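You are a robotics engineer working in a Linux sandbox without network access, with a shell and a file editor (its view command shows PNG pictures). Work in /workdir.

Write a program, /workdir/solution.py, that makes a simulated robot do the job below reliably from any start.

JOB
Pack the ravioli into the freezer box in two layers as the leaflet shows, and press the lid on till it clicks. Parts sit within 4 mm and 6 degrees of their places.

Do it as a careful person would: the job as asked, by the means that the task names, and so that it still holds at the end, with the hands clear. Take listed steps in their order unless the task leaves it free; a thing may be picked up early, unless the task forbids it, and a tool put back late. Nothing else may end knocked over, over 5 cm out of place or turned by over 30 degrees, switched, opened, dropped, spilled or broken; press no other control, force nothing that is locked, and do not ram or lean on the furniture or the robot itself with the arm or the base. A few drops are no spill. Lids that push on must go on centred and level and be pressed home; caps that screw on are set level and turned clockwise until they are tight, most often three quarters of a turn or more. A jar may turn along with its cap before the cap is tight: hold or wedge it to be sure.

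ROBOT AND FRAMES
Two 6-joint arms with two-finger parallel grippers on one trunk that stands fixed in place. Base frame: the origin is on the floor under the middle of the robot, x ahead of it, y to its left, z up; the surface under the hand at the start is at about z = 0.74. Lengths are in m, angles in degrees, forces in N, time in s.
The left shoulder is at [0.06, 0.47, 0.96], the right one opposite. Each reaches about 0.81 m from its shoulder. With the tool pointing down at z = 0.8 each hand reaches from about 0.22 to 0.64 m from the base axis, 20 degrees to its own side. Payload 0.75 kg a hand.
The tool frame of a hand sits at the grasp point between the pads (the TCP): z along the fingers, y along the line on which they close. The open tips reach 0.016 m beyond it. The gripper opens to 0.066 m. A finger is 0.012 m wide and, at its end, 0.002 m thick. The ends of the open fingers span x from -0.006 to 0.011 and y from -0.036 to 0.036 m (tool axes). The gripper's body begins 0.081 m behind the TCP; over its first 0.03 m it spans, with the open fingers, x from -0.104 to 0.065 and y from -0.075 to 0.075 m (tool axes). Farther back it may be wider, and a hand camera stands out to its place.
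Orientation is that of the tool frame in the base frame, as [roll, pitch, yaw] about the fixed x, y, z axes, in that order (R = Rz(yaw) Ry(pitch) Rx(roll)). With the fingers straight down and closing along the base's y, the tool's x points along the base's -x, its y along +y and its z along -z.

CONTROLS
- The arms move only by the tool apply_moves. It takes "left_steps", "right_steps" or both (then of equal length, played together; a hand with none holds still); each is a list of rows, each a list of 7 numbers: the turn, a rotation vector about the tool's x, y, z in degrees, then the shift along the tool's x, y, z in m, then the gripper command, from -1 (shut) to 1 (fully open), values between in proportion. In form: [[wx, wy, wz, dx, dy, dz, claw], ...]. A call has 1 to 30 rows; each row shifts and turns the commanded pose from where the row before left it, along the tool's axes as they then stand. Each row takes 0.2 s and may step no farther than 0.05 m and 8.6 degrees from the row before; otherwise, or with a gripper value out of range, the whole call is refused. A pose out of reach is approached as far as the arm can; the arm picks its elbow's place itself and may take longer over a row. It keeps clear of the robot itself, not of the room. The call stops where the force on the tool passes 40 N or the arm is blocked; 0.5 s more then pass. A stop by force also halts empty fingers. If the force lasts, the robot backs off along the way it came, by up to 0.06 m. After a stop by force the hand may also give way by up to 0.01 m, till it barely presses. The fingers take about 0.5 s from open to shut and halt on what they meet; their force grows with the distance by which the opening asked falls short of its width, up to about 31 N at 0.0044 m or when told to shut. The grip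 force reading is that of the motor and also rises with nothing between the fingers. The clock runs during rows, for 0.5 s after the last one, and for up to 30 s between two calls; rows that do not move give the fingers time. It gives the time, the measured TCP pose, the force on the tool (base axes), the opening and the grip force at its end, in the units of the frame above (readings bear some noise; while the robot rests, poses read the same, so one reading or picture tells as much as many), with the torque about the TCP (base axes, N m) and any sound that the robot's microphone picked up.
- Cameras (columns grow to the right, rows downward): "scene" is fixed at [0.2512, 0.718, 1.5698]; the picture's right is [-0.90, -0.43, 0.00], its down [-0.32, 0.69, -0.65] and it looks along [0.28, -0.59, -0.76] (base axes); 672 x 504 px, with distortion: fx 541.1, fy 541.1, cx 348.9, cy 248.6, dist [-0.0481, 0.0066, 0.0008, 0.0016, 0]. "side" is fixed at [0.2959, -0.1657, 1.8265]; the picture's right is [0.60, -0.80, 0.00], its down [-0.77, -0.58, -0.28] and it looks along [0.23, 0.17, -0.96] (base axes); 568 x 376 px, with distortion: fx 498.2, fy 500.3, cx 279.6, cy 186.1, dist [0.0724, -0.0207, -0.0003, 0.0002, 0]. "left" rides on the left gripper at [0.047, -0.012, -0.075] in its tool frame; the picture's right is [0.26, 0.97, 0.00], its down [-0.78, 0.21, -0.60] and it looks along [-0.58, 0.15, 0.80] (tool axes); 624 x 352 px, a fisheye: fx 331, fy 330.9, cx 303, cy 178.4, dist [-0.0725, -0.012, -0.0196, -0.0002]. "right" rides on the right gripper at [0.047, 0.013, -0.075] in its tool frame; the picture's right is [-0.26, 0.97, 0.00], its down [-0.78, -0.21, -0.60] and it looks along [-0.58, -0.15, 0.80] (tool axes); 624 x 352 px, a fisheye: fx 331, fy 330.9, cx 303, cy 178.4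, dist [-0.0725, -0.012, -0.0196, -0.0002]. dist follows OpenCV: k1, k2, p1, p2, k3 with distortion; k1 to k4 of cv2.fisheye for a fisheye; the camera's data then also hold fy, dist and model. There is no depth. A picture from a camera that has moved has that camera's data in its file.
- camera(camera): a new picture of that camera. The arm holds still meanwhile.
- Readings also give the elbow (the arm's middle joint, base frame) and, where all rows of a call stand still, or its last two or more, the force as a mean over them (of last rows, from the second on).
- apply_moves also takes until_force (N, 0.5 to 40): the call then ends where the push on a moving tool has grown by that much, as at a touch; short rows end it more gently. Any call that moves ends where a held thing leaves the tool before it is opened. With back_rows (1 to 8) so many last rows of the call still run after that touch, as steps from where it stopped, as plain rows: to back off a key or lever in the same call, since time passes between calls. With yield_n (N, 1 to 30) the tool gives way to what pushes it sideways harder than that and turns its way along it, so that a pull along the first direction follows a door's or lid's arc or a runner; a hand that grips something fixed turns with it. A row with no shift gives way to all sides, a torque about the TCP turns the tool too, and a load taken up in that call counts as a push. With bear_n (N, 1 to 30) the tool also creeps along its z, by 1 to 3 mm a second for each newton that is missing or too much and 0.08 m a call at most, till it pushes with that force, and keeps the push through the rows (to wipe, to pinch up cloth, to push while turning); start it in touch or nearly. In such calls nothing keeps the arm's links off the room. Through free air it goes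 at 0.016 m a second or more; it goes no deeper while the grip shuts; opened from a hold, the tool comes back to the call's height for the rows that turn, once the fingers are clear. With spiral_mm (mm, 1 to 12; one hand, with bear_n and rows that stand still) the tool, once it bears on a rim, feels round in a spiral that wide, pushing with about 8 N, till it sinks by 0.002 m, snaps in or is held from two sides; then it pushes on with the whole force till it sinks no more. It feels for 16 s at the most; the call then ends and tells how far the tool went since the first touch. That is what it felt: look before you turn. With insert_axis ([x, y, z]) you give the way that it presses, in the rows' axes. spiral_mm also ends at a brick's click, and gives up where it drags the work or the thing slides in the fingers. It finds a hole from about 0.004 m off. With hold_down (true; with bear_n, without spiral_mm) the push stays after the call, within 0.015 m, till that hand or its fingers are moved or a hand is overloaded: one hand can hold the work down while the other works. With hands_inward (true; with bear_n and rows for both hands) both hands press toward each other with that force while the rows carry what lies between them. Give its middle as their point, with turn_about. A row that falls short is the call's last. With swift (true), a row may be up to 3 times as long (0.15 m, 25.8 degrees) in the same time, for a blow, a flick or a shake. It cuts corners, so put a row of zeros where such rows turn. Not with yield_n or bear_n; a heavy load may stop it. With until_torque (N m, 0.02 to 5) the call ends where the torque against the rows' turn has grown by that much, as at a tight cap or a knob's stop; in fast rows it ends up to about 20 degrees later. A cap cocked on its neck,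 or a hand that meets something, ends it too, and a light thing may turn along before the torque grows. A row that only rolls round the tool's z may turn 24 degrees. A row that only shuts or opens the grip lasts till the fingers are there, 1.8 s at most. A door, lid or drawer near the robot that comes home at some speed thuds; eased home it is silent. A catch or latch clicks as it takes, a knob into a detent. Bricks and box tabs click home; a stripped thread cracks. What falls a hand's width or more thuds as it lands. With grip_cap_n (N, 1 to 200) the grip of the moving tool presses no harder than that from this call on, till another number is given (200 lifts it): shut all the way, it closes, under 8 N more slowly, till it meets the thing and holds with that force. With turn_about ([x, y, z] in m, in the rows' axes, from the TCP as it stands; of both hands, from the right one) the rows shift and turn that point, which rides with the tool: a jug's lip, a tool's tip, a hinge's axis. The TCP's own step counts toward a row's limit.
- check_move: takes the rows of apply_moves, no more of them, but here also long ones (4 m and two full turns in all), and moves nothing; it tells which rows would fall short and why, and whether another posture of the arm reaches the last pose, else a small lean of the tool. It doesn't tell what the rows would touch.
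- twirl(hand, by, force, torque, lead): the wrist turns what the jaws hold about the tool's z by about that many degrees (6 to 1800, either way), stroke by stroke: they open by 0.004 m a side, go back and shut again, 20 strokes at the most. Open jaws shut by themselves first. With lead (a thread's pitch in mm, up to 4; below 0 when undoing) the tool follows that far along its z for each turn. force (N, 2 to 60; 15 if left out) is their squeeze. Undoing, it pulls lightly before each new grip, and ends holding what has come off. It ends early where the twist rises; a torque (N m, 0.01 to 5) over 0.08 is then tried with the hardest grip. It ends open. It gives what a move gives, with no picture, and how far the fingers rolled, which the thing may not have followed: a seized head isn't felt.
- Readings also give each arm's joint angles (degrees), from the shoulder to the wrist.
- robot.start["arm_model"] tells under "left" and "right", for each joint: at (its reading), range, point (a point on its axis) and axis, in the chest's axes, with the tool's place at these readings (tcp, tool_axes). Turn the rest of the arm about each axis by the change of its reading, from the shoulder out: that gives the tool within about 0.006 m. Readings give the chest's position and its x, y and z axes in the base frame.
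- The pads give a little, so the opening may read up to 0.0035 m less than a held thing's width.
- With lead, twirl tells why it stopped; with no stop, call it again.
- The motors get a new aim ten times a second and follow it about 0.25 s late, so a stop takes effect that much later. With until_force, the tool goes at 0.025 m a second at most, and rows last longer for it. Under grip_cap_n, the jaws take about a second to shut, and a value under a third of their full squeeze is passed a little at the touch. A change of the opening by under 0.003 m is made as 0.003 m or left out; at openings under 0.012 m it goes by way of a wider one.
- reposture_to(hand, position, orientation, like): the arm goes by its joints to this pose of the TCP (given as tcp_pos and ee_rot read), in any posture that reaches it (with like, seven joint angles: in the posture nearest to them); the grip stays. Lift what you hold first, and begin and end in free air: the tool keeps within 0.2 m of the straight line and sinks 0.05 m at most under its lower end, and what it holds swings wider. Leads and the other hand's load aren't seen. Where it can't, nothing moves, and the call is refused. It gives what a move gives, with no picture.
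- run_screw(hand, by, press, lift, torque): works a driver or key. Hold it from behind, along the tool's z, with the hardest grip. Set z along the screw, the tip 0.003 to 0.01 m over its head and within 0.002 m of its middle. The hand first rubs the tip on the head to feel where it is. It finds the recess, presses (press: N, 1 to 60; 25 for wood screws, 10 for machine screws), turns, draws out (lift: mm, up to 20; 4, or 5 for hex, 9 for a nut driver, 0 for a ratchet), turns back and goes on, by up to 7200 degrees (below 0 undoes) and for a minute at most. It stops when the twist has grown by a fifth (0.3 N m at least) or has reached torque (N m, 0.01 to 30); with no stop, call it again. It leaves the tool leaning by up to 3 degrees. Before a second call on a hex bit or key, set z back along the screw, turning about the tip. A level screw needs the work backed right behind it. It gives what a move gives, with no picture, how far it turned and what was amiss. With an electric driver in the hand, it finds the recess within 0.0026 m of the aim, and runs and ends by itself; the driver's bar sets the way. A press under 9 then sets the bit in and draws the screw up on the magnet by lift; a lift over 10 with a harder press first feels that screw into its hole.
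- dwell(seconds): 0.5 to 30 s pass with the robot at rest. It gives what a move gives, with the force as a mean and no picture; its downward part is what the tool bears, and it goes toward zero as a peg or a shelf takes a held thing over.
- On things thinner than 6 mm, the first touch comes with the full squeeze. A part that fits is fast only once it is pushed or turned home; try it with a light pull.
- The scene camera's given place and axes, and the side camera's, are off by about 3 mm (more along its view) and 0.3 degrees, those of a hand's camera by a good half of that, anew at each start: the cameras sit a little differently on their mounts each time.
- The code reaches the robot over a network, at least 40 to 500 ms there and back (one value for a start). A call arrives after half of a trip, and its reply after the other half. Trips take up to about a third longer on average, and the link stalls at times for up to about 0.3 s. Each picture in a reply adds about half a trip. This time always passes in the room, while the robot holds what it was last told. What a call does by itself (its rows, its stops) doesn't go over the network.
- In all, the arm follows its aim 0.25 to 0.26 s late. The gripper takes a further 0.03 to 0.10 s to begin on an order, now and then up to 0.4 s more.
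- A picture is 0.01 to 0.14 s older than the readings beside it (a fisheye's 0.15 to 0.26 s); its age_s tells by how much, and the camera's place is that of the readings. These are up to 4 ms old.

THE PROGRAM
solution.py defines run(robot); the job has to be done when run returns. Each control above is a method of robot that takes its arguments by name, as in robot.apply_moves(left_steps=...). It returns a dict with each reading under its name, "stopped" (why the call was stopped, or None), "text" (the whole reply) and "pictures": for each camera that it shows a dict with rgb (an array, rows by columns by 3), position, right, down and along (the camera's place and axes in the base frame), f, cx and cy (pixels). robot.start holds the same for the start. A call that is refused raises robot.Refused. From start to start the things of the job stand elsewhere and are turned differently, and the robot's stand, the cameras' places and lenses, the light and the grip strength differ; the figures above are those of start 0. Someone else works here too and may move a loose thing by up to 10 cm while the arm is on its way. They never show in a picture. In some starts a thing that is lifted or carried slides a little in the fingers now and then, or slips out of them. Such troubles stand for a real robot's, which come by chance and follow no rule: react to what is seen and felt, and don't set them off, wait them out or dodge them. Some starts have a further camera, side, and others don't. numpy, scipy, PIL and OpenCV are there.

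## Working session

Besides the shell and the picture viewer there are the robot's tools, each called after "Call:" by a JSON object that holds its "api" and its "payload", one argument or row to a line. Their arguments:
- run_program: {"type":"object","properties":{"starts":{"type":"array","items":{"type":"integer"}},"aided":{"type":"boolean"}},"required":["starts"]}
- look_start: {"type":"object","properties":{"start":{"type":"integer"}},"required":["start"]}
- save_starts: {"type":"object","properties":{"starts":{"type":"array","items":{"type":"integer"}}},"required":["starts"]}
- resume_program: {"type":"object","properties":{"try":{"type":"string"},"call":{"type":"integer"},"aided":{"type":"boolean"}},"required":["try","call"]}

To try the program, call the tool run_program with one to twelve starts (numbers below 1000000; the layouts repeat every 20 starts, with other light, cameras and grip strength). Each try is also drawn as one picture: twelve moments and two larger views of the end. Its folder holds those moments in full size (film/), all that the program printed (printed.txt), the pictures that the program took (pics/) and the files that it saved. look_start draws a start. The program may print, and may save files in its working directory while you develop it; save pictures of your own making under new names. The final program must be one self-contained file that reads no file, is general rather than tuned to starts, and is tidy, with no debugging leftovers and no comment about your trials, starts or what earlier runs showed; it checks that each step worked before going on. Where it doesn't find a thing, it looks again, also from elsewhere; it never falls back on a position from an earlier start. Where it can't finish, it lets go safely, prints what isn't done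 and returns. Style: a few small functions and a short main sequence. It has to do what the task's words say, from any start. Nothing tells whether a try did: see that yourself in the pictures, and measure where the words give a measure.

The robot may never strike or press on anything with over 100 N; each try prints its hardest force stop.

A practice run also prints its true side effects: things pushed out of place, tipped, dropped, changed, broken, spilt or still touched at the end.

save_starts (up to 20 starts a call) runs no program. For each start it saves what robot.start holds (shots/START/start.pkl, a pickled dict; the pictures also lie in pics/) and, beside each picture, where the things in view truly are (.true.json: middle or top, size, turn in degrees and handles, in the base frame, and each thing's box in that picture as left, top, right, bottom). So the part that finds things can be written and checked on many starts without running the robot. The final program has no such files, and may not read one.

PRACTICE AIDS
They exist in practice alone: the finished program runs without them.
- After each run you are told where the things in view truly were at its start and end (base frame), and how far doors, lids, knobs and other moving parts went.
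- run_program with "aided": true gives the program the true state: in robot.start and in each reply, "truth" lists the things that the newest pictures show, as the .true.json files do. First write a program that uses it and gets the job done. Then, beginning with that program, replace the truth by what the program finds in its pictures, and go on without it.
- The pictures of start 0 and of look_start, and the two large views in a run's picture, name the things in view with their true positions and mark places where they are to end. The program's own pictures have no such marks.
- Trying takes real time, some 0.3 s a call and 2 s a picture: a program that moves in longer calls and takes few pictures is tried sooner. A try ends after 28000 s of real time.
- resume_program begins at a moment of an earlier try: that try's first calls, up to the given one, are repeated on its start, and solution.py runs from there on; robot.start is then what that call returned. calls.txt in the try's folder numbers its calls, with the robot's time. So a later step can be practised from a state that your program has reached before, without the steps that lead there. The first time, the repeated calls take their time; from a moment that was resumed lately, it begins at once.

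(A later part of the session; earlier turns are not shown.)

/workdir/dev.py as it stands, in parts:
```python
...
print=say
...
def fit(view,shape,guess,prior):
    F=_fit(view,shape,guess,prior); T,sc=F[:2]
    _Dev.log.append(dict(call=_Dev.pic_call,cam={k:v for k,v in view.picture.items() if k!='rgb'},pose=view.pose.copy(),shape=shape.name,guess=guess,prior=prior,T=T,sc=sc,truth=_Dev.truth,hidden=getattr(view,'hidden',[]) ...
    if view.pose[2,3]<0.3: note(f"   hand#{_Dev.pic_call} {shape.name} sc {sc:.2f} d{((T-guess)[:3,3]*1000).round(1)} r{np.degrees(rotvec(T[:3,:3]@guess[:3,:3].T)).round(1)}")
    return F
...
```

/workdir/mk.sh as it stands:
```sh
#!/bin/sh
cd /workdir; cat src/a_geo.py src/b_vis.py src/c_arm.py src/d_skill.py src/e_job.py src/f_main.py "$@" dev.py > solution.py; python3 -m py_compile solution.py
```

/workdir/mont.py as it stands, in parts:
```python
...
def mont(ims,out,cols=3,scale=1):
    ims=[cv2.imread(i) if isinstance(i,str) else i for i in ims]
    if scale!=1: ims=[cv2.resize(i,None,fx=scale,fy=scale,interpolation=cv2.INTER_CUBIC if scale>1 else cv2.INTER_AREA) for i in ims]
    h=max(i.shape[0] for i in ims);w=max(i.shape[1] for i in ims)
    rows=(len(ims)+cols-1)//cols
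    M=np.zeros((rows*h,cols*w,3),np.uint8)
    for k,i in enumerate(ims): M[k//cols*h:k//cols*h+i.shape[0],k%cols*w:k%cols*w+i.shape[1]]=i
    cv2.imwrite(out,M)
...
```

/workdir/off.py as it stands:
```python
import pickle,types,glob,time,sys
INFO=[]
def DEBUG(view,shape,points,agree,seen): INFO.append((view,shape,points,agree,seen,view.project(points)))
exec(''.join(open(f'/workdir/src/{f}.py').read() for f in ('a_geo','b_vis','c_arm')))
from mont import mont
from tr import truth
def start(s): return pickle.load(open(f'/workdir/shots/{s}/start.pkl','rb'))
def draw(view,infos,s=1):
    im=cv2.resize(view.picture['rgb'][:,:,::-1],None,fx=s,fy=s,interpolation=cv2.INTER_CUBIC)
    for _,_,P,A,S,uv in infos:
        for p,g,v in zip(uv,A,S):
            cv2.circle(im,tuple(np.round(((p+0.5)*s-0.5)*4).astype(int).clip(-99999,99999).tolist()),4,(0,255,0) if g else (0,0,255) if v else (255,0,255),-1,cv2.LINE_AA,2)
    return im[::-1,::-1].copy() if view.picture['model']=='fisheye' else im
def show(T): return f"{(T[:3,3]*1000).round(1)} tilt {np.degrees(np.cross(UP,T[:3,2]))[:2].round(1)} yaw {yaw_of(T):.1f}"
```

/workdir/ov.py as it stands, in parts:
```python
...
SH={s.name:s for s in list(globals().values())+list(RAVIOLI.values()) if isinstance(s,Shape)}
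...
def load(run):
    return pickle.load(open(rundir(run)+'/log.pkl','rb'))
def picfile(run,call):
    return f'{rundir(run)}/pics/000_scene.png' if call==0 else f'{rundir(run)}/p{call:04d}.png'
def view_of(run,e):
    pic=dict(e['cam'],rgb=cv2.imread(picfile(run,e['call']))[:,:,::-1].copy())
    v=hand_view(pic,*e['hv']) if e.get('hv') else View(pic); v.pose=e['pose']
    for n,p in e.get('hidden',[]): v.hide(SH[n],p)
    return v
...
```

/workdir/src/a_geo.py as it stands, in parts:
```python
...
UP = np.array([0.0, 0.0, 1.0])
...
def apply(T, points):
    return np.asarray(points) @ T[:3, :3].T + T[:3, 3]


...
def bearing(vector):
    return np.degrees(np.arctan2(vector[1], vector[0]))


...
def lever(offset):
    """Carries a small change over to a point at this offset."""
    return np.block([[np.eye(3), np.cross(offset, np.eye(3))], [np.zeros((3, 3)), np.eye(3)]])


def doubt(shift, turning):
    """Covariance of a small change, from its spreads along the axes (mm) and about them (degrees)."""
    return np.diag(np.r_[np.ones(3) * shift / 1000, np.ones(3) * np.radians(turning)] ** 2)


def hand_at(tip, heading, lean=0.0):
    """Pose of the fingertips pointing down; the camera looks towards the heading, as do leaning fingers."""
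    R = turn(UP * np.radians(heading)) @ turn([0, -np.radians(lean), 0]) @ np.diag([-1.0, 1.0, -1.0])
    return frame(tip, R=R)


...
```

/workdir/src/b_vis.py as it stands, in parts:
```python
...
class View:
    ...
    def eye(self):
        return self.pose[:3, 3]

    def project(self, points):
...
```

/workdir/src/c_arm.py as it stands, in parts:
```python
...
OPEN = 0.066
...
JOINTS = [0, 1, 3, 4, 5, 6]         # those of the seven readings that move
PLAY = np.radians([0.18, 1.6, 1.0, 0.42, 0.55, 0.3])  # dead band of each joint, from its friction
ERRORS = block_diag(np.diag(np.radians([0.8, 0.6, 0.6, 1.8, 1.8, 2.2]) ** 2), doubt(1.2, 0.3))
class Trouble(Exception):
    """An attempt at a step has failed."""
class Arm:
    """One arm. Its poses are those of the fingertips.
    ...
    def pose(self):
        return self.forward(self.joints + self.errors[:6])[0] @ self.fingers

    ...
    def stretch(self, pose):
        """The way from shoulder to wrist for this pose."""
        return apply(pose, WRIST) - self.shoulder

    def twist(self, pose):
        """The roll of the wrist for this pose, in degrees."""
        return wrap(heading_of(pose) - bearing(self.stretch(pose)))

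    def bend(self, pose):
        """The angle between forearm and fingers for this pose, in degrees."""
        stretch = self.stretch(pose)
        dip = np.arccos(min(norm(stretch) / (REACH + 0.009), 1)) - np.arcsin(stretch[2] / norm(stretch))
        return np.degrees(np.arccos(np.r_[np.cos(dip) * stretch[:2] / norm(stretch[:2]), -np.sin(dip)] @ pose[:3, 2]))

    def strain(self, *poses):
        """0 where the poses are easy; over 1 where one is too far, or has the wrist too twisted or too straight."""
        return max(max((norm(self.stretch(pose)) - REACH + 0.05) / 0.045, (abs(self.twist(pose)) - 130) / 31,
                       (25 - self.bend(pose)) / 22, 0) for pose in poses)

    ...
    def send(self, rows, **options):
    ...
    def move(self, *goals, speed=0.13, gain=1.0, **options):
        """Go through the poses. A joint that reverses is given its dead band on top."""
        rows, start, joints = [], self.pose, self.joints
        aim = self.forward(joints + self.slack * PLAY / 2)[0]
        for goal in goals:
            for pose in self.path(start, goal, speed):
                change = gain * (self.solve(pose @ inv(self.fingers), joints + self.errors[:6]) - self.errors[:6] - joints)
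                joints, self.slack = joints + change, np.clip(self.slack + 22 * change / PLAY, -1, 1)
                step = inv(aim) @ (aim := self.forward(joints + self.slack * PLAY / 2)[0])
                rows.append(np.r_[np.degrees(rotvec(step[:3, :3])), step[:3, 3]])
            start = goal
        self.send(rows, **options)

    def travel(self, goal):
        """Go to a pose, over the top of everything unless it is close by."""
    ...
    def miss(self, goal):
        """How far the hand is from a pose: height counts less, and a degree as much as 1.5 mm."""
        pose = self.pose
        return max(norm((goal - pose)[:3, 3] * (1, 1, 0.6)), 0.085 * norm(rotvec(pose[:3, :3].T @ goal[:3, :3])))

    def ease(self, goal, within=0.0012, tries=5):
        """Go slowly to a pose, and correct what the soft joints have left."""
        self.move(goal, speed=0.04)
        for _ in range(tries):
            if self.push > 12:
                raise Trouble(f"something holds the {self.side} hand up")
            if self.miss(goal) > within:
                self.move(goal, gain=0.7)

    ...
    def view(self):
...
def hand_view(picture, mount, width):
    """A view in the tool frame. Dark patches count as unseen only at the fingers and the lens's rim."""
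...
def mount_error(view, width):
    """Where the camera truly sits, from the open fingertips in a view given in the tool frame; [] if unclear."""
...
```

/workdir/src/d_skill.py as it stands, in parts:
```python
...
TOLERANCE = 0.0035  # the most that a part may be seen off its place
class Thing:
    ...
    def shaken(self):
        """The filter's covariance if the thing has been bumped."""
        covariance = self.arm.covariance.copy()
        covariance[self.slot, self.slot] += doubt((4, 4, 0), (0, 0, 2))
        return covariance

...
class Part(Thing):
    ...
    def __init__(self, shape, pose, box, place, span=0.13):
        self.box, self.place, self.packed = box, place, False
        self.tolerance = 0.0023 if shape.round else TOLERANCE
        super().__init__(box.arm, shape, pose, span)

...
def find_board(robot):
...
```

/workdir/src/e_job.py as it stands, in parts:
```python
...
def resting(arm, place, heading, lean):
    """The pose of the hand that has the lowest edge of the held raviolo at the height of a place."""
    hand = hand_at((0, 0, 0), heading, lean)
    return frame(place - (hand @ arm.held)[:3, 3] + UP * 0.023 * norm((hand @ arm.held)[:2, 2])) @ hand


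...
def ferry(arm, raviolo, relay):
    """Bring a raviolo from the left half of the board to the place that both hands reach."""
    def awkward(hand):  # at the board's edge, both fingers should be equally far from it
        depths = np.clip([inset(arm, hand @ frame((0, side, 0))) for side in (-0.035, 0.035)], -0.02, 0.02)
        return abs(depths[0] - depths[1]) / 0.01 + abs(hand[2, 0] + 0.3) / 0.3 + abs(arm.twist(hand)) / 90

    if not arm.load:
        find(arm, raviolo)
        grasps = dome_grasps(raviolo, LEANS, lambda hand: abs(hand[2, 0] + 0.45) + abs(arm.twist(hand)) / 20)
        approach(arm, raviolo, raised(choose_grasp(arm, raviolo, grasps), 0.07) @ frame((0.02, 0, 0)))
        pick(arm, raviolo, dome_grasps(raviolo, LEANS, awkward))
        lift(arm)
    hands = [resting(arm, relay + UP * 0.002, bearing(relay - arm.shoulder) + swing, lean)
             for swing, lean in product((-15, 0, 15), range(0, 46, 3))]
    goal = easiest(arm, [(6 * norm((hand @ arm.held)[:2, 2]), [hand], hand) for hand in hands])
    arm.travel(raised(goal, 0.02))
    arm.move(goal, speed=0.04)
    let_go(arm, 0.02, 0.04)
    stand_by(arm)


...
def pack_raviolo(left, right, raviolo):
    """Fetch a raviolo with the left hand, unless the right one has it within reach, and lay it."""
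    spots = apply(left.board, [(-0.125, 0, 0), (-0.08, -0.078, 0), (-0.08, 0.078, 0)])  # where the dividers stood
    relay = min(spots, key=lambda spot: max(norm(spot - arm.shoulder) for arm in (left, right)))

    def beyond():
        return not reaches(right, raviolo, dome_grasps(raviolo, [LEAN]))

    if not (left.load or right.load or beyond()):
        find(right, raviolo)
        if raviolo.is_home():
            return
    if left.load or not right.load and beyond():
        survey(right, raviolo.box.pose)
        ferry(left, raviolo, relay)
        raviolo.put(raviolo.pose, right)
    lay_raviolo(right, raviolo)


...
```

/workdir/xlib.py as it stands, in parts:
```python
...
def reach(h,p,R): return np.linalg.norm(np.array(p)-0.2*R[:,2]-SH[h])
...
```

```bash
cd /workdir && cp -r src old/src7b && python3 - <<'EOF'
import re
def sub(f,a,b):
    s=open(f).read(); assert s.count(a)==1,(f,a,s.count(a)); open(f,'w').write(s.replace(a,b))
C='src/c_arm.py'; D='src/d_skill.py'; E='src/e_job.py'; F='src/f_main.py'
sub(C,"PLAY = np.radians([0.18, 1.6, 1.0, 0.42, 0.55, 0.3])","PLAY = np.radians([0.2, 1.6, 0.7, 0.3, 0.35, 0.25])")
sub(C,'''        """The angle between forearm and fingers for this pose, in degrees."""''','''        """The angle by which the fingers point below the line of the forearm for this pose, in degrees."""''')
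sub(C,"return np.degrees(np.arccos(np.r_[np.cos(dip) * stretch[:2] / norm(stretch[:2]), -np.sin(dip)] @ pose[:3, 2]))",
      "return np.degrees(np.arcsin(-np.r_[np.sin(dip) * stretch[:2] / norm(stretch[:2]), np.cos(dip)] @ pose[:3, 2]))")
sub(C,'''            start = goal
        self.send(rows, **options)
''','''            start = goal
        self.send(rows, **options)
        self.slack = np.clip(self.slack + 2 * (joints - self.joints) / PLAY, -1, 1)
''')
sub(C,'''    def ease(self, goal, within=0.0012, tries=5):
        """Go slowly to a pose, and correct what the soft joints have left."""
        self.move(goal, speed=0.04)
        for _ in range(tries):
            if self.push > 12:
                raise Trouble(f"something holds the {self.side} hand up")
            if self.miss(goal) > within:
''','''    def ease(self, goal, within=0.0009, tries=10):
        """Go slowly to a pose, and correct what the soft joints have left, a little less strictly each time."""
        self.move(goal, speed=0.04)
        for k in range(tries):
            if self.push > 12:
                raise Trouble(f"something holds the {self.side} hand up")
            if self.miss(goal) > within + 0.00008 * k:
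''')
EOF
cat > t42.py <<'EOF'
from off import *
exec(''.join(open(f'/workdir/src/{f}.py').read() for f in ('d_skill','e_job','f_main')))
for s in range(20):
    class R: start=start(s)
    board=find_board(R)
    left,right=Arm(R,'left',board),Arm(R,'right',board)
    out=f'{s:2d} {(board[:2,3]*1000).round()}'
    for X in (-0.04,):
        spots=apply(board,[(X,y,0) for y in np.arange(-0.1,0.07,0.01)])
        relay=min(spots,key=lambda p:max(norm(p-left.shoulder),norm(p-right.shoulder)+0.045))
        out+=f' relay {(apply(inv(board),relay)[:2]*1000).round()}'
        out+=' L '+' '.join(f'{left.strain(hand_at(relay+UP*0.01,bearing(relay-left.shoulder),l),hand_at(relay+UP*0.06,bearing(relay-left.shoulder),l)):.2f}' for l in (0,10,15,20,25,30,35))
        for dx in (0,0.015):
            p=relay+np.array((dx,dx,0))
            S=[right.strain(hand_at(p+UP*0.0075,h,-17)) for h in range(0,360,10)]
            out+=f' R {min(S):.2f} hd{np.argmin(S)*10} n{sum(x<1 for x in S)}'
    print(out)
EOF
python3 t42.py; python3 t35.py
```

```text
 0 [518.  -4.] relay [-40. -30.] L 2.55 1.72 1.30 0.89 0.49 0.10 0.01 R 0.24 hd270 n12 R 0.53 hd260 n8
 1 [476.  -2.] relay [-40. -30.] L 1.94 1.10 0.68 0.27 0.00 0.00 0.25 R 0.00 hd170 n17 R 0.15 hd270 n14
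 2 [410. -45.] relay [-40.  20.] L 0.98 0.14 0.00 0.00 0.00 0.18 0.57 R 0.00 hd150 n24 R 0.00 hd170 n18
 3 [ 475. -156.] relay [-40.  60.] L 3.08 2.24 1.83 1.42 1.02 0.63 0.26 R 0.00 hd130 n28 R 0.00 hd150 n22
 4 [473. -48.] relay [-40.  20.] L 1.84 1.01 0.59 0.18 0.00 0.00 0.28 R 0.00 hd180 n16 R 0.17 hd270 n14
 5 [429. -51.] relay [-40.  20.] L 1.32 0.49 0.07 0.00 0.00 0.06 0.46 R 0.00 hd150 n23 R 0.00 hd170 n18
 6 [416.   9.] relay [-40. -40.] L 1.16 0.32 0.00 0.00 0.00 0.12 0.51 R 0.00 hd150 n24 R 0.00 hd170 n19
 7 [428. -99.] relay [-40.  60.] L 1.46 0.62 0.21 0.00 0.00 0.02 0.42 R 0.00 hd150 n25 R 0.00 hd160 n20
 8 [423. -44.] relay [-40.  20.] L 1.13 0.30 0.00 0.00 0.00 0.13 0.52 R 0.00 hd160 n21 R 0.00 hd170 n17
 9 [471.   0.] relay [-40. -30.] L 1.84 1.00 0.59 0.17 0.00 0.00 0.28 R 0.00 hd170 n18 R 0.17 hd270 n14
10 [519.  54.] relay [-40. -90.] L 2.58 1.74 1.32 0.91 0.51 0.12 0.00 R 0.21 hd270 n12 R 0.51 hd260 n8
11 [423. -48.] relay [-40.  20.] L 1.20 0.36 0.00 0.00 0.00 0.11 0.50 R 0.00 hd150 n22 R 0.00 hd170 n18
12 [ 477. -103.] relay [-40.  60.] L 2.14 1.31 0.89 0.48 0.08 0.00 0.17 R 0.00 hd170 n18 R 0.05 hd180 n14
13 [ 426. -106.] relay [-40.  60.] L 1.57 0.73 0.31 0.00 0.00 0.00 0.38 R 0.00 hd140 n26 R 0.00 hd160 n21
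14 [ 426. -103.] relay [-40.  60.] L 1.51 0.68 0.26 0.00 0.00 0.00 0.40 R 0.00 hd140 n26 R 0.00 hd160 n20
15 [472. -51.] relay [-40.  20.] L 1.87 1.03 0.62 0.21 0.00 0.00 0.27 R 0.00 hd170 n18 R 0.16 hd270 n14
16 [419.  -2.] relay [-40. -30.] L 1.23 0.39 0.00 0.00 0.00 0.10 0.49 R 0.00 hd150 n24 R 0.00 hd170 n18
17 [430. -51.] relay [-40.  20.] L 1.34 0.51 0.09 0.00 0.00 0.06 0.45 R 0.00 hd150 n23 R 0.00 hd170 n18
18 [477.  42.] relay [-40. -70.] L 1.87 1.04 0.62 0.21 0.00 0.00 0.27 R 0.00 hd180 n16 R 0.16 hd270 n12
19 [491.  -2.] relay [-40. -30.] L 2.14 1.30 0.88 0.47 0.07 0.00 0.17 R 0.00 hd180 n15 R 0.25 hd190 n12
 0 D[518.  -4.] y-0 | 1 x0 hd-180 ln-0 s0.51/0.19 | 1 x-20 hd0 ln-0 s0.00/0.00 | 1 x-14 hd0 ln30 s0.48/0.20
 1 D[476.  -2.] y-0 | 1 x0 hd0 ln-0 s0.16/0.00 | 1 x-20 hd0 ln-0 s0.00/0.00 | 1 x-16 hd0 ln20 s0.49/0.00
 2 D[410. -45.] y-1 | 1 x0 hd0 ln-0 s0.00/0.00 | 1 x-20 hd0 ln-0 s0.00/0.00 | 1 x-20 hd0 ln-0 s0.24/0.00
 3 D[ 475. -156.] y0 | 1 x0 hd0 ln-0 s0.00/0.00 | 1 x20 hd-180 ln-0 s0.00/0.00 | 1 x-20 hd0 ln-0 s0.00/0.00
 4 D[473. -48.] y-0 | 1 x0 hd0 ln-0 s0.00/0.00 | 1 x-20 hd0 ln-0 s0.00/0.00 | 1 x-18 hd0 ln10 s0.25/0.00
 5 D[429. -51.] y-0 | 1 x0 hd0 ln-0 s0.00/0.00 | 1 x-20 hd0 ln-0 s0.00/0.00 | 1 x-20 hd0 ln-0 s0.33/0.00
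 6 D[416.   9.] y-0 | 1 x0 hd0 ln-0 s0.00/0.00 | 1 x-20 hd0 ln-0 s0.00/0.00 | 1 x-17 hd0 ln15 s0.30/0.00
 7 D[428. -99.] y1 | 1 x0 hd0 ln-0 s0.00/0.00 | 1 x-20 hd0 ln-0 s0.00/0.00 | 1 x-20 hd0 ln-0 s0.00/0.00
 8 D[423. -44.] y0 | 1 x0 hd0 ln-0 s0.00/0.00 | 1 x-20 hd0 ln-0 s0.00/0.00 | 1 x-20 hd0 ln-0 s0.38/0.00
 9 D[471.   0.] y-0 | 1 x0 hd0 ln-0 s0.15/0.00 | 1 x-20 hd0 ln-0 s0.00/0.00 | 1 x-16 hd0 ln20 s0.47/0.00
10 D[519.  54.] y-0 | 1 x0 hd-180 ln-15 s0.57/0.17 | 1 x-19 hd0 ln5 s0.28/0.00 | 0 x-14 hd0 ln30 s1.49/0.00 draw ln35 s0.60 then ln30 s0.73/0.00
11 D[423. -48.] y-0 | 1 x0 hd0 ln-0 s0.00/0.00 | 1 x-20 hd0 ln-0 s0.00/0.00 | 1 x-20 hd0 ln-0 s0.31/0.00
12 D[ 477. -103.] y-0 | 1 x0 hd0 ln-0 s0.00/0.00 | 1 x-20 hd0 ln-0 s0.00/0.00 | 1 x-20 hd0 ln-0 s0.00/0.00
13 D[ 426. -106.] y-0 | 1 x0 hd0 ln-0 s0.00/0.00 | 1 x-20 hd0 ln-0 s0.00/0.00 | 1 x-20 hd0 ln-0 s0.00/0.00
14 D[ 426. -103.] y-0 | 1 x0 hd0 ln-0 s0.00/0.00 | 1 x-20 hd0 ln-0 s0.00/0.00 | 1 x-20 hd0 ln-0 s0.00/0.00
15 D[472. -51.] y0 | 1 x0 hd0 ln-0 s0.00/0.00 | 1 x-20 hd0 ln-0 s0.00/0.00 | 1 x-19 hd0 ln5 s0.51/0.00
16 D[419.  -2.] y0 | 1 x0 hd0 ln-0 s0.00/0.00 | 1 x-20 hd0 ln-0 s0.00/0.00 | 1 x-18 hd0 ln10 s0.46/0.00
17 D[430. -51.] y0 | 1 x0 hd0 ln-0 s0.00/0.00 | 1 x-20 hd0 ln-0 s0.00/0.00 | 1 x-20 hd0 ln-0 s0.33/0.00
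18 D[477.  42.] y-0 | 1 x0 hd0 ln10 s0.31/0.00 | 1 x-20 hd0 ln-0 s0.00/0.00 | 1 x-14 hd0 ln30 s0.72/0.21
19 D[491.  -2.] y0 | 1 x0 hd0 ln-0 s0.33/0.00 | 1 x-20 hd0 ln-0 s0.00/0.00 | 1 x-15 hd0 ln25 s0.40/0.00
```

```bash
cd /workdir && python3 - <<'EOF'
def sub(f,a,b):
    s=open(f).read(); assert s.count(a)==1,(f,a,s.count(a)); open(f,'w').write(s.replace(a,b))
C='src/c_arm.py'; D='src/d_skill.py'; E='src/e_job.py'; F='src/f_main.py'
# relay
sub(E,'''    spots = apply(left.board, [(-0.125, 0, 0), (-0.08, -0.078, 0), (-0.08, 0.078, 0)])  # where the dividers stood
    relay = min(spots, key=lambda spot: max(norm(spot - arm.shoulder) for arm in (left, right)))
''','''    spots = apply(left.board, [(-0.04, y, 0) for y in np.linspace(-0.1, 0.06, 17)])  # behind the dividers' stands
    relay = min(spots, key=lambda spot: max(norm(spot - left.shoulder), norm(spot - right.shoulder) + 0.045))
''')
sub(E,'''        return abs(depths[0] - depths[1]) / 0.01 + abs(hand[2, 0] + 0.3) / 0.3 + abs(arm.twist(hand)) / 90
''','''        lean = np.degrees(np.arcsin(-hand[2, 0]))
        return (abs(depths[0] - depths[1]) / 0.01 + abs(lean / 17 - 1) + abs(arm.twist(hand)) / 90
                + 2 * arm.strain(hand_at(relay, outward, lean)))
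''')
sub(E,'''    """Bring a raviolo from the left half of the board to the place that both hands reach."""
''','''    """Bring a raviolo from the left half of the board to the place that both hands reach."""
    outward = bearing(relay - arm.shoulder)

''')
sub(E,'''    hands = [resting(arm, relay + UP * 0.002, bearing(relay - arm.shoulder) + swing, lean)
             for swing, lean in product((-15, 0, 15), range(0, 46, 3))]
''','''    hands = [resting(arm, relay + UP * 0.002, outward + swing, lean) for swing, lean in product((-15, 0, 15), range(0, 46, 3))]
''')
sub(D,"covariance[self.slot, self.slot] += doubt((4, 4, 0), (0, 0, 2))","covariance[self.slot, self.slot] += doubt((4, 4, 2), (8, 8, 2)) if self.shape.round else doubt((4, 4, 0), (0, 0, 2))")
sub(D,"self.tolerance = 0.0023 if shape.round else TOLERANCE","self.tolerance = 0.0017 if shape.round else TOLERANCE")
EOF
grep -n "hand#" runs/019_start139/dev.txt | sed -n 1,60p | cut -c1-120
```

```text
47:   hand#45 long divider sc 0.00 d[0.2 0.8 0.6] r[ 0.   0.4 -0.3]
48:   hand#45 long divider sc 0.62 d[-0.4  1.2 10.5] r[ 0.1 -0.8  0. ]
50:   hand#47 long divider sc 0.59 d[-0.   0.4  0.2] r[-0. -0.  0.]
51:   hand#47 long divider sc 0.63 d[-0.3  0.4  1.8] r[-0.1 -0.7  0.1]
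54:   hand#49 long divider sc 0.54 d[-0.1  0.1  0. ] r[-0.  -0.1  0.1]
55:   hand#49 long divider sc 0.56 d[-0.3  0.1  0.3] r[-0.1 -0.9  0.1]
59:   hand#52 long divider sc 0.61 d[-0.   0.1 -0. ] r[-0. -0.  0.]
60:   hand#52 long divider sc 0.59 d[-0.1  0.1 -0. ] r[-0.1 -0.3  0. ]
85:   hand#71 short divider sc 0.25 d[-0.5  1.7  1. ] r[ 0.1  0.2 -0.1]
86:   hand#71 short divider sc 0.73 d[-1.4  1.3  9.1] r[ 0.  -0.5  0.1]
88:   hand#73 short divider sc 0.70 d[0.  0.2 0. ] r[-0. -0.  0.]
89:   hand#73 short divider sc 0.69 d[0.1 0.2 0.1] r[-0.2  0.2  0.1]
92:   hand#75 short divider sc 0.75 d[ 0.1  0.1 -0. ] r[-0. -0.  0.]
93:   hand#75 short divider sc 0.73 d[ 0.6  0.2 -0.4] r[-0.2  0.   0. ]
97:   hand#78 short divider sc 0.71 d[ 0.1  0.  -0. ] r[-0. -0.  0.]
98:   hand#78 short divider sc 0.73 d[ 0.3  0.1 -0.6] r[-0.1  0.2  0.1]
126:   hand#101 short divider sc 0.17 d[0.  0.3 0.2] r[ 0.   0.1 -0.1]
127:   hand#101 short divider sc 0.31 d[ 0.2  0.6 10.1] r[ 0.5  0.  -0.2]
129:   hand#103 short divider sc 0.13 d[0.2 0.6 0.6] r[ 0.1  0.4 -0.3]
130:   hand#103 short divider sc 0.61 d[-0.2  1.2  8. ] r[-0.1 -0.7  0.1]
133:   hand#105 short divider sc 0.72 d[0.  0.1 0. ] r[-0. -0.  0.]
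134:   hand#105 short divider sc 0.73 d[0.2 0.2 0.2] r[-0.2  0.2  0.1]
138:   hand#108 short divider sc 0.67 d[-0.1 -0.1 -0.1] r[-0.  -0.1  0.1]
139:   hand#108 short divider sc 0.68 d[-0.6  0.  -1.1] r[-0.1 -2.2  0.1]
148:   hand#114 short divider sc 0.25 d[-0.1 -0.  -0. ] r[ 0.  -0.2  0.2]
149:   hand#114 short divider sc 0.61 d[-4.2 -0.3 -4.1] r[  0.  -12.    0.4]
152:   hand#116 short divider sc 0.50 d[-0. -0.  0.] r[ 0. -0.  0.]
153:   hand#116 short divider sc 0.50 d[-0.3 -0.1  0.1] r[ 0.1 -0.9  0. ]
156:   hand#118 short divider sc 0.65 d[-0. -0. -0.] r[-0. -0.  0.]
157:   hand#118 short divider sc 0.64 d[-0.3 -0.  -0. ] r[ 0.  -1.1  0. ]
161:   hand#121 short divider sc 0.60 d[ 0. -0.  0.] r[ 0. -0.  0.]
162:   hand#121 short divider sc 0.60 d[ 0.3 -0.1  0.6] r[0.1 0.  0. ]
173:   hand#129 short divider sc 0.21 d[-0.1  0.2  0.1] r[-0.1 -0.1  0.2]
174:   hand#129 short divider sc 0.60 d[-4.4  0.1 -5.1] r[ -0.2 -13.2   0.3]
177:   hand#131 short divider sc 0.56 d[-0.2  0.  -0.1] r[ 0.  -0.1 -0. ]
178:   hand#131 short divider sc 0.55 d[-3.   0.2 -3.7] r[ 0.2 -3.8 -0.3]
181:   hand#133 short divider sc 0.41 d[-0.1  0.  -0.2] r[-0.  -0.1 -0. ]
182:   hand#133 short divider sc 0.43 d[-1.1  0.2 -3.1] r[ 0.  -2.8 -0.2]
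186:   hand#136 short divider sc 0.62 d[-0.1  0.  -0.1] r[-0.  -0.1 -0. ]
187:   hand#136 short divider sc 0.71 d[-1.7  0.2 -3.7] r[ 0.1 -3.4 -0.2]
199:   hand#145 short divider sc 0.34 d[-0.1  0.   0.1] r[-0.1 -0.1  0.2]
200:   hand#145 short divider sc 0.60 d[-1.   0.1 -4.8] r[ -0.2 -11.5   0.2]
203:   hand#148 short divider sc 0.36 d[-0.1 -0.   0. ] r[ 0. -0.  0.]
204:   hand#148 short divider sc 0.35 d[-0.4 -0.1  0.9] r[ 0.1 -0.2  0.1]
210:   hand#153 short divider sc 0.64 d[-0.1  0.  -0. ] r[-0. -0.  0.]
211:   hand#153 short divider sc 0.65 d[-0.5  0.1 -1.1] r[ 0.1 -2.2 -0.1]
214:   hand#156 short divider sc 0.37 d[-0.1 -0.   0. ] r[ 0. -0.  0.]
215:   hand#156 short divider sc 0.38 d[-0.8 -0.1  0.6] r[ 0.1 -0.3  0. ]
221:   hand#161 short divider sc 0.64 d[-0.1  0.  -0. ] r[-0.  -0.1  0. ]
222:   hand#161 short divider sc 0.62 d[-0.4  0.1 -1.1] r[ 0.1 -2.1 -0.1]
225:   hand#164 short divider sc 0.39 d[-0.1 -0.   0. ] r[ 0. -0. -0.]
226:   hand#164 short divider sc 0.38 d[-0.8 -0.1  0.5] r[ 0.1 -0.2  0. ]
232:   hand#169 short divider sc 0.65 d[-0.1  0.  -0. ] r[-0. -0. -0.]
233:   hand#169 short divider sc 0.62 d[-0.5  0.1 -1.1] r[ 0.1 -2.  -0.1]
236:   hand#172 short divider sc 0.39 d[-0.1 -0.   0. ] r[ 0. -0.  0.]
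237:   hand#172 short divider sc 0.38 d[-0.9 -0.2  0.8] r[0.1 0.1 0. ]
```

```bash
cd /workdir && cat > t43.py <<'EOF'
from ov import *
for d in sorted(glob.glob('runs/01[89]*')):
    run=d[5:]; L=load(run); out=d[-3:]; last=-99; done=0
    H=[e for e in L if 'pose' in e and e['pose'][2,3]<0.3 and 'divider' in e['shape']]
    for e in H[::2]:
        if e['call']-last>12 and done<3:
            done+=1
            v=view_of(run,e); sh=SH[e['shape']]; reach=lever(e['guess'][:3,3]); r=[]
            for sp in (doubt((0.8,0.3,0.6),(0.2,0.5,0.2)),doubt((0.8,1.2,0.6),(0.2,0.5,0.4)),doubt((4,1.2,4),(0.5,8,0.5))):
                F=fit(v,sh,e['guess'],reach@sp@reach.T); dd=(F.pose-e['guess'])[:3,3]*1000
                r.append(f'{F.share:.2f} y{dd[1]:.1f} z{dd[2]:.1f}')
            out+=' | '+r[0][:4]+' '+r[1]+' / '+r[2]
        last=e['call']
    print(out)
EOF
python3 t43.py
```

```text
120 | 0.41 0.40 y-0.3 z0.1 / 0.40 y-0.6 z1.5 | 0.48 0.48 y-0.1 z0.0 / 0.48 y-0.2 z0.3 | 0.55 0.55 y0.1 z0.2 / 0.56 y-0.3 z1.3
121 | 0.42 0.42 y0.0 z0.1 / 0.38 y-0.1 z1.1 | 0.49 0.49 y-0.2 z0.0 / 0.49 y-0.4 z0.9 | 0.49 0.49 y-0.1 z0.1 / 0.49 y-0.3 z0.8
122 | 0.39 0.39 y-0.3 z-0.0 / 0.40 y-0.3 z-0.2 | 0.49 0.49 y-0.4 z-0.0 / 0.52 y-0.2 z-0.2 | 0.48 0.47 y-0.6 z-0.0 / 0.48 y-0.4 z-0.5
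123 | 0.37 0.36 y-0.3 z0.0 / 0.38 y-0.3 z-0.3 | 0.54 0.54 y-0.4 z-0.1 / 0.55 y-0.3 z-1.6 | 0.53 0.54 y-0.4 z-0.0 / 0.54 y-0.3 z-0.7
124 | 0.44 0.44 y-0.1 z0.0 / 0.44 y-0.2 z0.4 | 0.52 0.51 y-0.3 z0.0 / 0.52 y-0.5 z0.5 | 0.44 0.44 y-1.0 z0.0 / 0.45 y-1.0 z-0.1
125 | 0.40 0.39 y-0.3 z-0.0 / 0.39 y-0.3 z-0.3 | 0.53 0.52 y-0.4 z-0.0 / 0.53 y-0.3 z-0.7 | 0.52 0.52 y-0.4 z-0.0 / 0.53 y-0.3 z-0.7
126 | 0.42 0.42 y-0.5 z-0.0 / 0.42 y-0.3 z-0.9 | 0.51 0.51 y-0.5 z-0.0 / 0.51 y-0.4 z-0.8 | 0.53 0.53 y-0.8 z-0.1 / 0.51 y-0.5 z-1.1
127 | 0.39 0.39 y-0.3 z0.0 / 0.39 y-0.4 z0.1 | 0.54 0.55 y-0.3 z0.0 / 0.55 y-0.4 z-0.3 | 0.50 0.53 y-0.4 z-0.0 / 0.53 y-0.4 z-0.6
128 | 0.47 0.47 y-0.2 z-0.0 / 0.45 y-0.3 z0.2 | 0.68 0.71 y-0.4 z-0.0 / 0.72 y-0.3 z-0.3 | 0.68 0.69 y-0.3 z0.0 / 0.70 y-0.4 z0.6
129 | 0.64 0.64 y-0.1 z0.0 / 0.62 y-0.2 z0.5 | 0.70 0.70 y-0.0 z0.0 / 0.70 y-0.2 z0.7 | 0.53 0.52 y-0.3 z0.1 / 0.45 y-0.4 z0.9
130 | 0.54 0.54 y-0.1 z0.0 / 0.56 y-0.2 z0.6 | 0.70 0.70 y-0.1 z0.1 / 0.72 y-0.2 z1.0 | 0.62 0.61 y-0.1 z0.1 / 0.68 y-0.4 z1.5
131 | 0.45 0.44 y-0.4 z-0.0 / 0.44 y-0.4 z-0.2 | 0.55 0.55 y-0.3 z-0.0 / 0.55 y-0.3 z0.3 | 0.53 0.52 y-0.5 z0.0 / 0.52 y-0.5 z0.6
123 | 0.42 0.41 y-0.3 z-0.0 / 0.40 y-0.3 z-0.3 | 0.55 0.56 y-0.4 z-0.0 / 0.56 y-0.3 z-1.0 | 0.52 0.52 y-0.3 z-0.0 / 0.52 y-0.3 z-0.8
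125 | 0.42 0.42 y-0.3 z-0.0 / 0.42 y-0.3 z-0.1 | 0.52 0.51 y-0.5 z-0.0 / 0.56 y-0.4 z-1.2 | 0.54 0.54 y-0.4 z-0.0 / 0.57 y-0.4 z-0.7
132 | 0.46 0.46 y-0.1 z0.0 / 0.42 y-0.2 z0.2
133 | 0.58 0.58 y-0.3 z-0.0 / 0.58 y-0.3 z-0.1 | 0.76 0.76 y-0.3 z-0.0 / 0.76 y-0.2 z-0.6 | 0.73 0.74 y-0.2 z-0.0 / 0.74 y-0.2 z-0.2
134 | 0.40 0.40 y-0.2 z0.0 / 0.40 y-0.3 z1.0 | 0.53 0.53 y-0.3 z0.0 / 0.53 y-0.3 z0.0 | 0.50 0.50 y-0.3 z0.1 / 0.49 y-0.4 z1.4
135 | 0.44 0.44 y-0.2 z0.0 / 0.44 y-0.3 z0.4 | 0.57 0.59 y-0.3 z0.0 / 0.59 y-0.3 z0.2 | 0.60 0.59 y-0.2 z0.1 / 0.60 y-0.4 z0.8
136 | 0.64 0.64 y-0.1 z0.0 / 0.64 y-0.2 z0.5 | 0.74 0.74 y-0.3 z0.0 / 0.75 y-0.4 z0.4 | 0.68 0.69 y-0.2 z0.0 / 0.71 y-0.3 z0.1
137 | 0.42 0.43 y-0.2 z-0.0 / 0.46 y-0.3 z0.4 | 0.74 0.73 y-0.2 z0.0 / 0.73 y-0.2 z0.2 | 0.70 0.70 y-0.2 z0.0 / 0.72 y-0.3 z0.4
138 | 0.44 0.44 y-0.3 z-0.0 / 0.46 y-0.3 z-0.4 | 0.62 0.64 y-0.5 z-0.1 / 0.65 y-0.3 z-1.3 | 0.63 0.63 y-0.3 z-0.0 / 0.63 y-0.2 z-0.0
139 | 0.00 0.63 y2.6 z0.2 / 0.62 y2.0 z4.8 | 0.25 0.77 y2.5 z0.1 / 0.76 y2.1 z3.4 | 0.17 0.50 y2.5 z0.1 / 0.47 y1.8 z4.6
140 | 0.43 0.43 y-0.1 z0.0 / 0.44 y-0.3 z0.5 | 0.54 0.54 y-0.2 z0.0 / 0.54 y-0.2 z-0.3 | 0.63 0.63 y-0.1 z0.1 / 0.65 y-0.3 z0.8
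150 | 0.40 0.40 y-0.2 z0.1 / 0.41 y-0.5 z0.8 | 0.49 0.49 y-0.4 z0.0 / 0.51 y-0.4 z-0.1 | 0.56 0.56 y-0.3 z0.1 / 0.55 y-0.4 z0.7
```

```bash
cd /workdir && cat > t44.py <<'EOF'
from ov import *
for d in sorted(glob.glob('runs/01[89]*')):
    run=d[5:]; L=load(run); seen=set(); M={0:[],1:[]}; N={0:0,1:0}
    for e in L:
        if e.get('hv') and e['call'] not in seen and e['hv'][1]>OPEN-0.001 and e['call']<260:
            seen.add(e['call']); pic=dict(e['cam'],rgb=cv2.imread(picfile(run,e['call']))[:,:,::-1].copy())
            v=hand_view(pic,*e['hv']); side=int(e['hv'][0][1,3]<0); M[side]+=mount_error(v,e['hv'][1]); N[side]+=1
    print(d[-3:],*[f"{'RL'[s]} {len(M[s])}/{N[s]} {(np.median(M[s],0)*1000).round(1) if M[s] else None} {(np.std(M[s],0)*1000).round(1) if M[s] else None}" for s in (0,1)])
EOF
python3 t44.py
```

```text
120 R 15/26 [-2.1  1.9  2.6] [0.1 0.1 0.2] L 11/13 [-3.  -0.5  1.7] [0.5 0.5 1. ]
121 R 25/35 [-2.1  1.1  1.5] [0.3 0.1 0.3] L 9/10 [ 2.4  1.8 -1.8] [0.1 0.1 0.2]
122 R 13/28 [-0.6  0.8  0.7] [0.2 0.1 0.2] L 9/12 [ 3.2  0.6 -1.4] [0.1 0.1 0.2]
123 R 15/26 [-0.8 -1.   2.5] [0.1 0.  0.2] L 11/13 [ 1.2 -1.5 -0.8] [0.2 0.1 0.3]
124 R 16/26 [1.1 0.6 0.4] [0.1 0.  0.1] L 13/13 [-0.7 -0.2 -0.1] [0.2 0.  0.1]
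125 R 13/30 [0.7 0.2 1. ] [0.2 0.1 0.3] L 13/20 [-2.8  3.3  2.5] [0.8 0.7 1.4]
126 R 15/28 [ 0.3  0.4 -0.1] [0.2 0.1 0.3] L 15/15 [-0.4 -1.4 -0.6] [0.1 0.  0.2]
127 R 13/26 [-2.6 -1.2  3.8] [0.  0.  0.2] L 11/13 [-2.5  1.4  1.1] [0.1 0.1 0.2]
128 R 13/28 [ 1.  -0.8  0.1] [0.1 0.  0.1] L 8/13 [ 2.1 -0.6  2.2] [0.1 0.1 0.2]
129 R 11/18 [-2.7 -2.2  3.8] [0.1 0.  0.2] L 0/0 None None
130 R 14/31 [ 2.  -1.7  0.9] [0.1 0.  0.1] L 10/10 [ 0.4  0.1 -1.8] [0.1 0.1 0.2]
131 R 11/27 [ 2.4  1.4 -1. ] [0.1 0.  0.1] L 8/12 [-1.9 -0.3  4.5] [0.1 0.1 0.3]
123 R 19/29 [-0.8 -1.1  2.3] [0.1 0.  0.2] L 12/13 [ 1.3 -1.6 -0.9] [0.2 0.1 0.3]
125 R 17/30 [0.8 0.2 0.9] [0.2 0.1 0.3] L 11/12 [-2.8  3.2  2.5] [0.  0.  0.1]
132 R 8/10 [-2.1 -0.5  1.4] [0.2 0.1 0.3] L 0/0 None None
133 R 15/28 [ 1.4 -1.4 -1.7] [0.2 0.1 0.3] L 6/9 [-1.1  1.4  0.3] [0.  0.  0.1]
134 R 15/25 [-1.5  1.9  0.5] [0.2 0.1 0.5] L 9/13 [-0.8 -0.1 -1.6] [0.1 0.1 0.1]
135 R 13/30 [3.1 0.6 0.4] [0.1 0.  0.1] L 10/12 [-1.7  2.7  3.8] [0.1 0.  0.1]
136 R 14/27 [ 1.7 -1.3 -2.1] [0.2 0.1 0.2] L 1/13 [-2.7  3.8  5.2] [0. 0. 0.]
137 R 17/28 [ 1.5 -2.2  1.5] [0.7 0.6 1.2] L 13/13 [ 0.7 -0.7  1. ] [0.1 0.  0.1]
138 R 12/28 [-0.7 -2.1  2.3] [0.1 0.1 0.2] L 12/13 [ 0.3 -0.3  1.4] [0.1 0.1 0.2]
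139 R 0/21 None None L 0/0 None None
140 R 14/25 [ 1.9 -0.  -1.1] [0.5 0.3 0.7] L 10/13 [-0.6  0.7  4.1] [0.8 0.7 1.3]
150 R 25/39 [0.2 0.9 0.7] [0.1 0.1 0.2] L 7/7 [ 0.6 -0.2  3.8] [0. 0. 0.]
```

```bash
cd /workdir && cat > t45.py <<'EOF'
from ov import *
def raw(view, width):
    bright, rows, gaps = view.rgb.max(2), [], []; info=[]
    for side in (-1, 1):
        corner = np.array([0.0085, side * width / 2, 0.016])
        pixel = view.project(corner)
        outward = view.project(corner + np.array([3, -side * 3, 10]) * 1e-4) - pixel
        patch = cv2.getRectSubPix(bright, (45, 45), tuple(pixel))
        dark, light = np.percentile(patch, [5, 50])
        spots = np.argwhere(patch < dark + 0.35 * (light - dark))[:, ::-1] - 22
        info+=[round(dark),round(light)]
        if not len(spots): return info
        gaps.append(spots[np.argsort(spots @ outward)[-3:]].mean(0) + 0.7 * outward / norm(outward))
        rows.append((view.project(corner - np.eye(3) * 1e-4) - pixel).T / 1e-4)
    error, rest = np.linalg.lstsq(np.vstack(rows), np.hstack(gaps), rcond=None)[:2]
    return info,np.hstack(gaps).round(1),(error*1000).round(1),rest.round(1)
for run,sd in (('019_start139',0),('019_start136',1)):
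    L=load(run); seen=set(); ims=[]
    for e in L:
        if e.get('hv') and e['call'] not in seen and e['hv'][1]>OPEN-0.001 and e['call']<260 and int(e['hv'][0][1,3]<0)==sd:
            seen.add(e['call']); pic=dict(e['cam'],rgb=cv2.imread(picfile(run,e['call']))[:,:,::-1].copy())
            v=hand_view(pic,*e['hv']); print(run,e['call'],*raw(v,e['hv'][1]))
            if len(ims)<2:
                im=pic['rgb'][:,:,::-1].copy()
                for side in (-1,1): cv2.circle(im,tuple(v.project(np.array([0.0085, side*e['hv'][1]/2, 0.016])).round().astype(int).tolist()),2,(0,0,255),-1)
                ims.append(im)
    mont(ims,f'v/m{sd}.png',2,1)
EOF
python3 t45.py
```

```text
019_start139 3 [29, 123, 36, 133] [-2.  -0.3 14.8 -4.5] [-3.7 -3.2  7.7] [0.3]
019_start139 5 [31, 133, 36, 114] [-2.  -0.3 15.5 -5.5] [-4.  -3.4  8. ] [1.4]
019_start139 7 [26, 134, 35, 110] [-20.  -22.3  14.8  -4.5] [-9.9 -2.1 12.2] [351.6]
019_start139 9 [27, 133, 34, 100] [-2.7 -0.3 14.8 -5.1] [-4.  -3.2  8. ] [0.8]
019_start139 18 [34, 132, 47, 148] [ -2.7  -0.3  13.8 -15.1] [-5.7 -3.4  8. ] [58.9]
019_start139 20 [34, 118, 35, 168] [-16.  -22.3  14.8  -4.5] [-8.9 -2.5 10.3] [320.1]
019_start139 22 [35, 49, 37, 159] [ 17.3 -22.3  14.8  -5.1] [-0.8 -6.1 -5.6] [105.4]
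019_start139 35 [33, 120, 45, 150] [-1.  -9.3 14.8 -5.1] [-4.3 -3.7  5.6] [25.9]
019_start139 37 [35, 109, 42, 93] [ -2.   -0.3 -18.5   8.5] [ 4.   4.6 -7.6] [16.9]
019_start139 39 [33, 150, 40, 149] [-2.7 -0.3 14.8 -4.5] [-3.8 -3.1  8. ] [0.2]
019_start139 41 [30, 132, 36, 145] [-2.  -0.3 14.8 -4.5] [-3.7 -3.2  7.7] [0.3]
019_start139 61 [32, 175, 45, 127] [ -2.7  -0.3  10.8 -22.2] [-6.6 -3.   6.9] [161.5]
019_start139 63 [39, 103, 42, 100] [ -1.7  -0.3 -17.2   6.8] [ 3.5  4.2 -7.2] [9.5]
019_start139 65 [39, 189, 49, 180] [-2.7 -0.3 14.8 -4.5] [-3.8 -3.1  8. ] [0.2]
019_start139 67 [32, 165, 40, 166] [-2.7 -0.3 14.8 -4.5] [-3.8 -3.1  8. ] [0.2]
019_start139 85 [35, 115, 38, 104] [ 22.  -22.3  18.8 -12.2] [-1.6 -7.8 -5.8] [25.8]
019_start139 88 [32, 66, 41, 133] [ -7.7 -10.   14.8  -5.2] [-6.  -3.   8.6] [48.9]
019_start139 90 [36, 107, 39, 94] [ -2.7  -0.6 -20.5 -18.8] [-1.2  3.9 -7.2] [196.5]
019_start139 92 [38, 133, 48, 80] [ -3.   -0.3   1.5 -19.8] [-4.8 -0.9  2.8] [148.9]
019_start139 94 [30, 91, 43, 110] [ -3.   -0.3   7.2 -18.8] [-5.5 -2.1  5.3] [117.8]
019_start139 96 [27, 125, 33, 89] [-2.7 -0.3 14.8 -4.5] [-3.8 -3.1  8. ] [0.2]
019_start136 113 [53, 153, 23, 151] [-15.8  -4.5  -3.   -1.3] [-2.7  4.   5.6] [0.7]
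019_start136 115 [53, 145, 27, 162] [-15.8  -4.5  -3.   -1.3] [-2.7  4.   5.6] [0.7]
019_start136 117 [57, 134, 29, 174] [-15.8  -4.2  -3.   -1.3] [-2.6  4.   5.6] [0.4]
019_start136 119 [52, 136, 26, 162] [-15.8  -4.2  -3.   -1.3] [-2.6  4.   5.6] [0.4]
019_start136 158 [60, 176, 28, 173] [-15.8  -4.5  -3.   -1.3] [-2.7  4.   5.6] [0.7]
019_start136 160 [60, 157, 32, 207] [-15.8  -4.2  -3.   -1.3] [-2.6  4.   5.6] [0.4]
019_start136 162 [53, 182, 34, 112] [-15.8  -4.2  -3.   -1.3] [-2.6  4.   5.6] [0.4]
019_start136 198 [60, 181, 29, 177] [-15.8  -4.5  -3.   -1.3] [-2.7  4.   5.6] [0.7]
019_start136 200 [53, 90, 31, 195] [18.2 -9.2 -3.  -1.3] [ 1.7 -3.2 -9.4] [64.1]
019_start136 202 [51, 124, 28, 181] [-14.8  -5.2  -3.   -1.3] [-2.7  3.8  5.2] [2.]
019_start136 248 [57, 179, 28, 174] [-15.8  -4.5  -3.3  -1.3] [-2.6  4.   5.4] [0.8]
019_start136 250 [45, 110, 25, 140] [-15.8  -4.5  -3.3  -1.3] [-2.6  4.   5.4] [0.8]
019_start136 252 [50, 156, 25, 159] [-15.8  -4.5  -3.3  -1.3] [-2.6  4.   5.4] [0.8]
```

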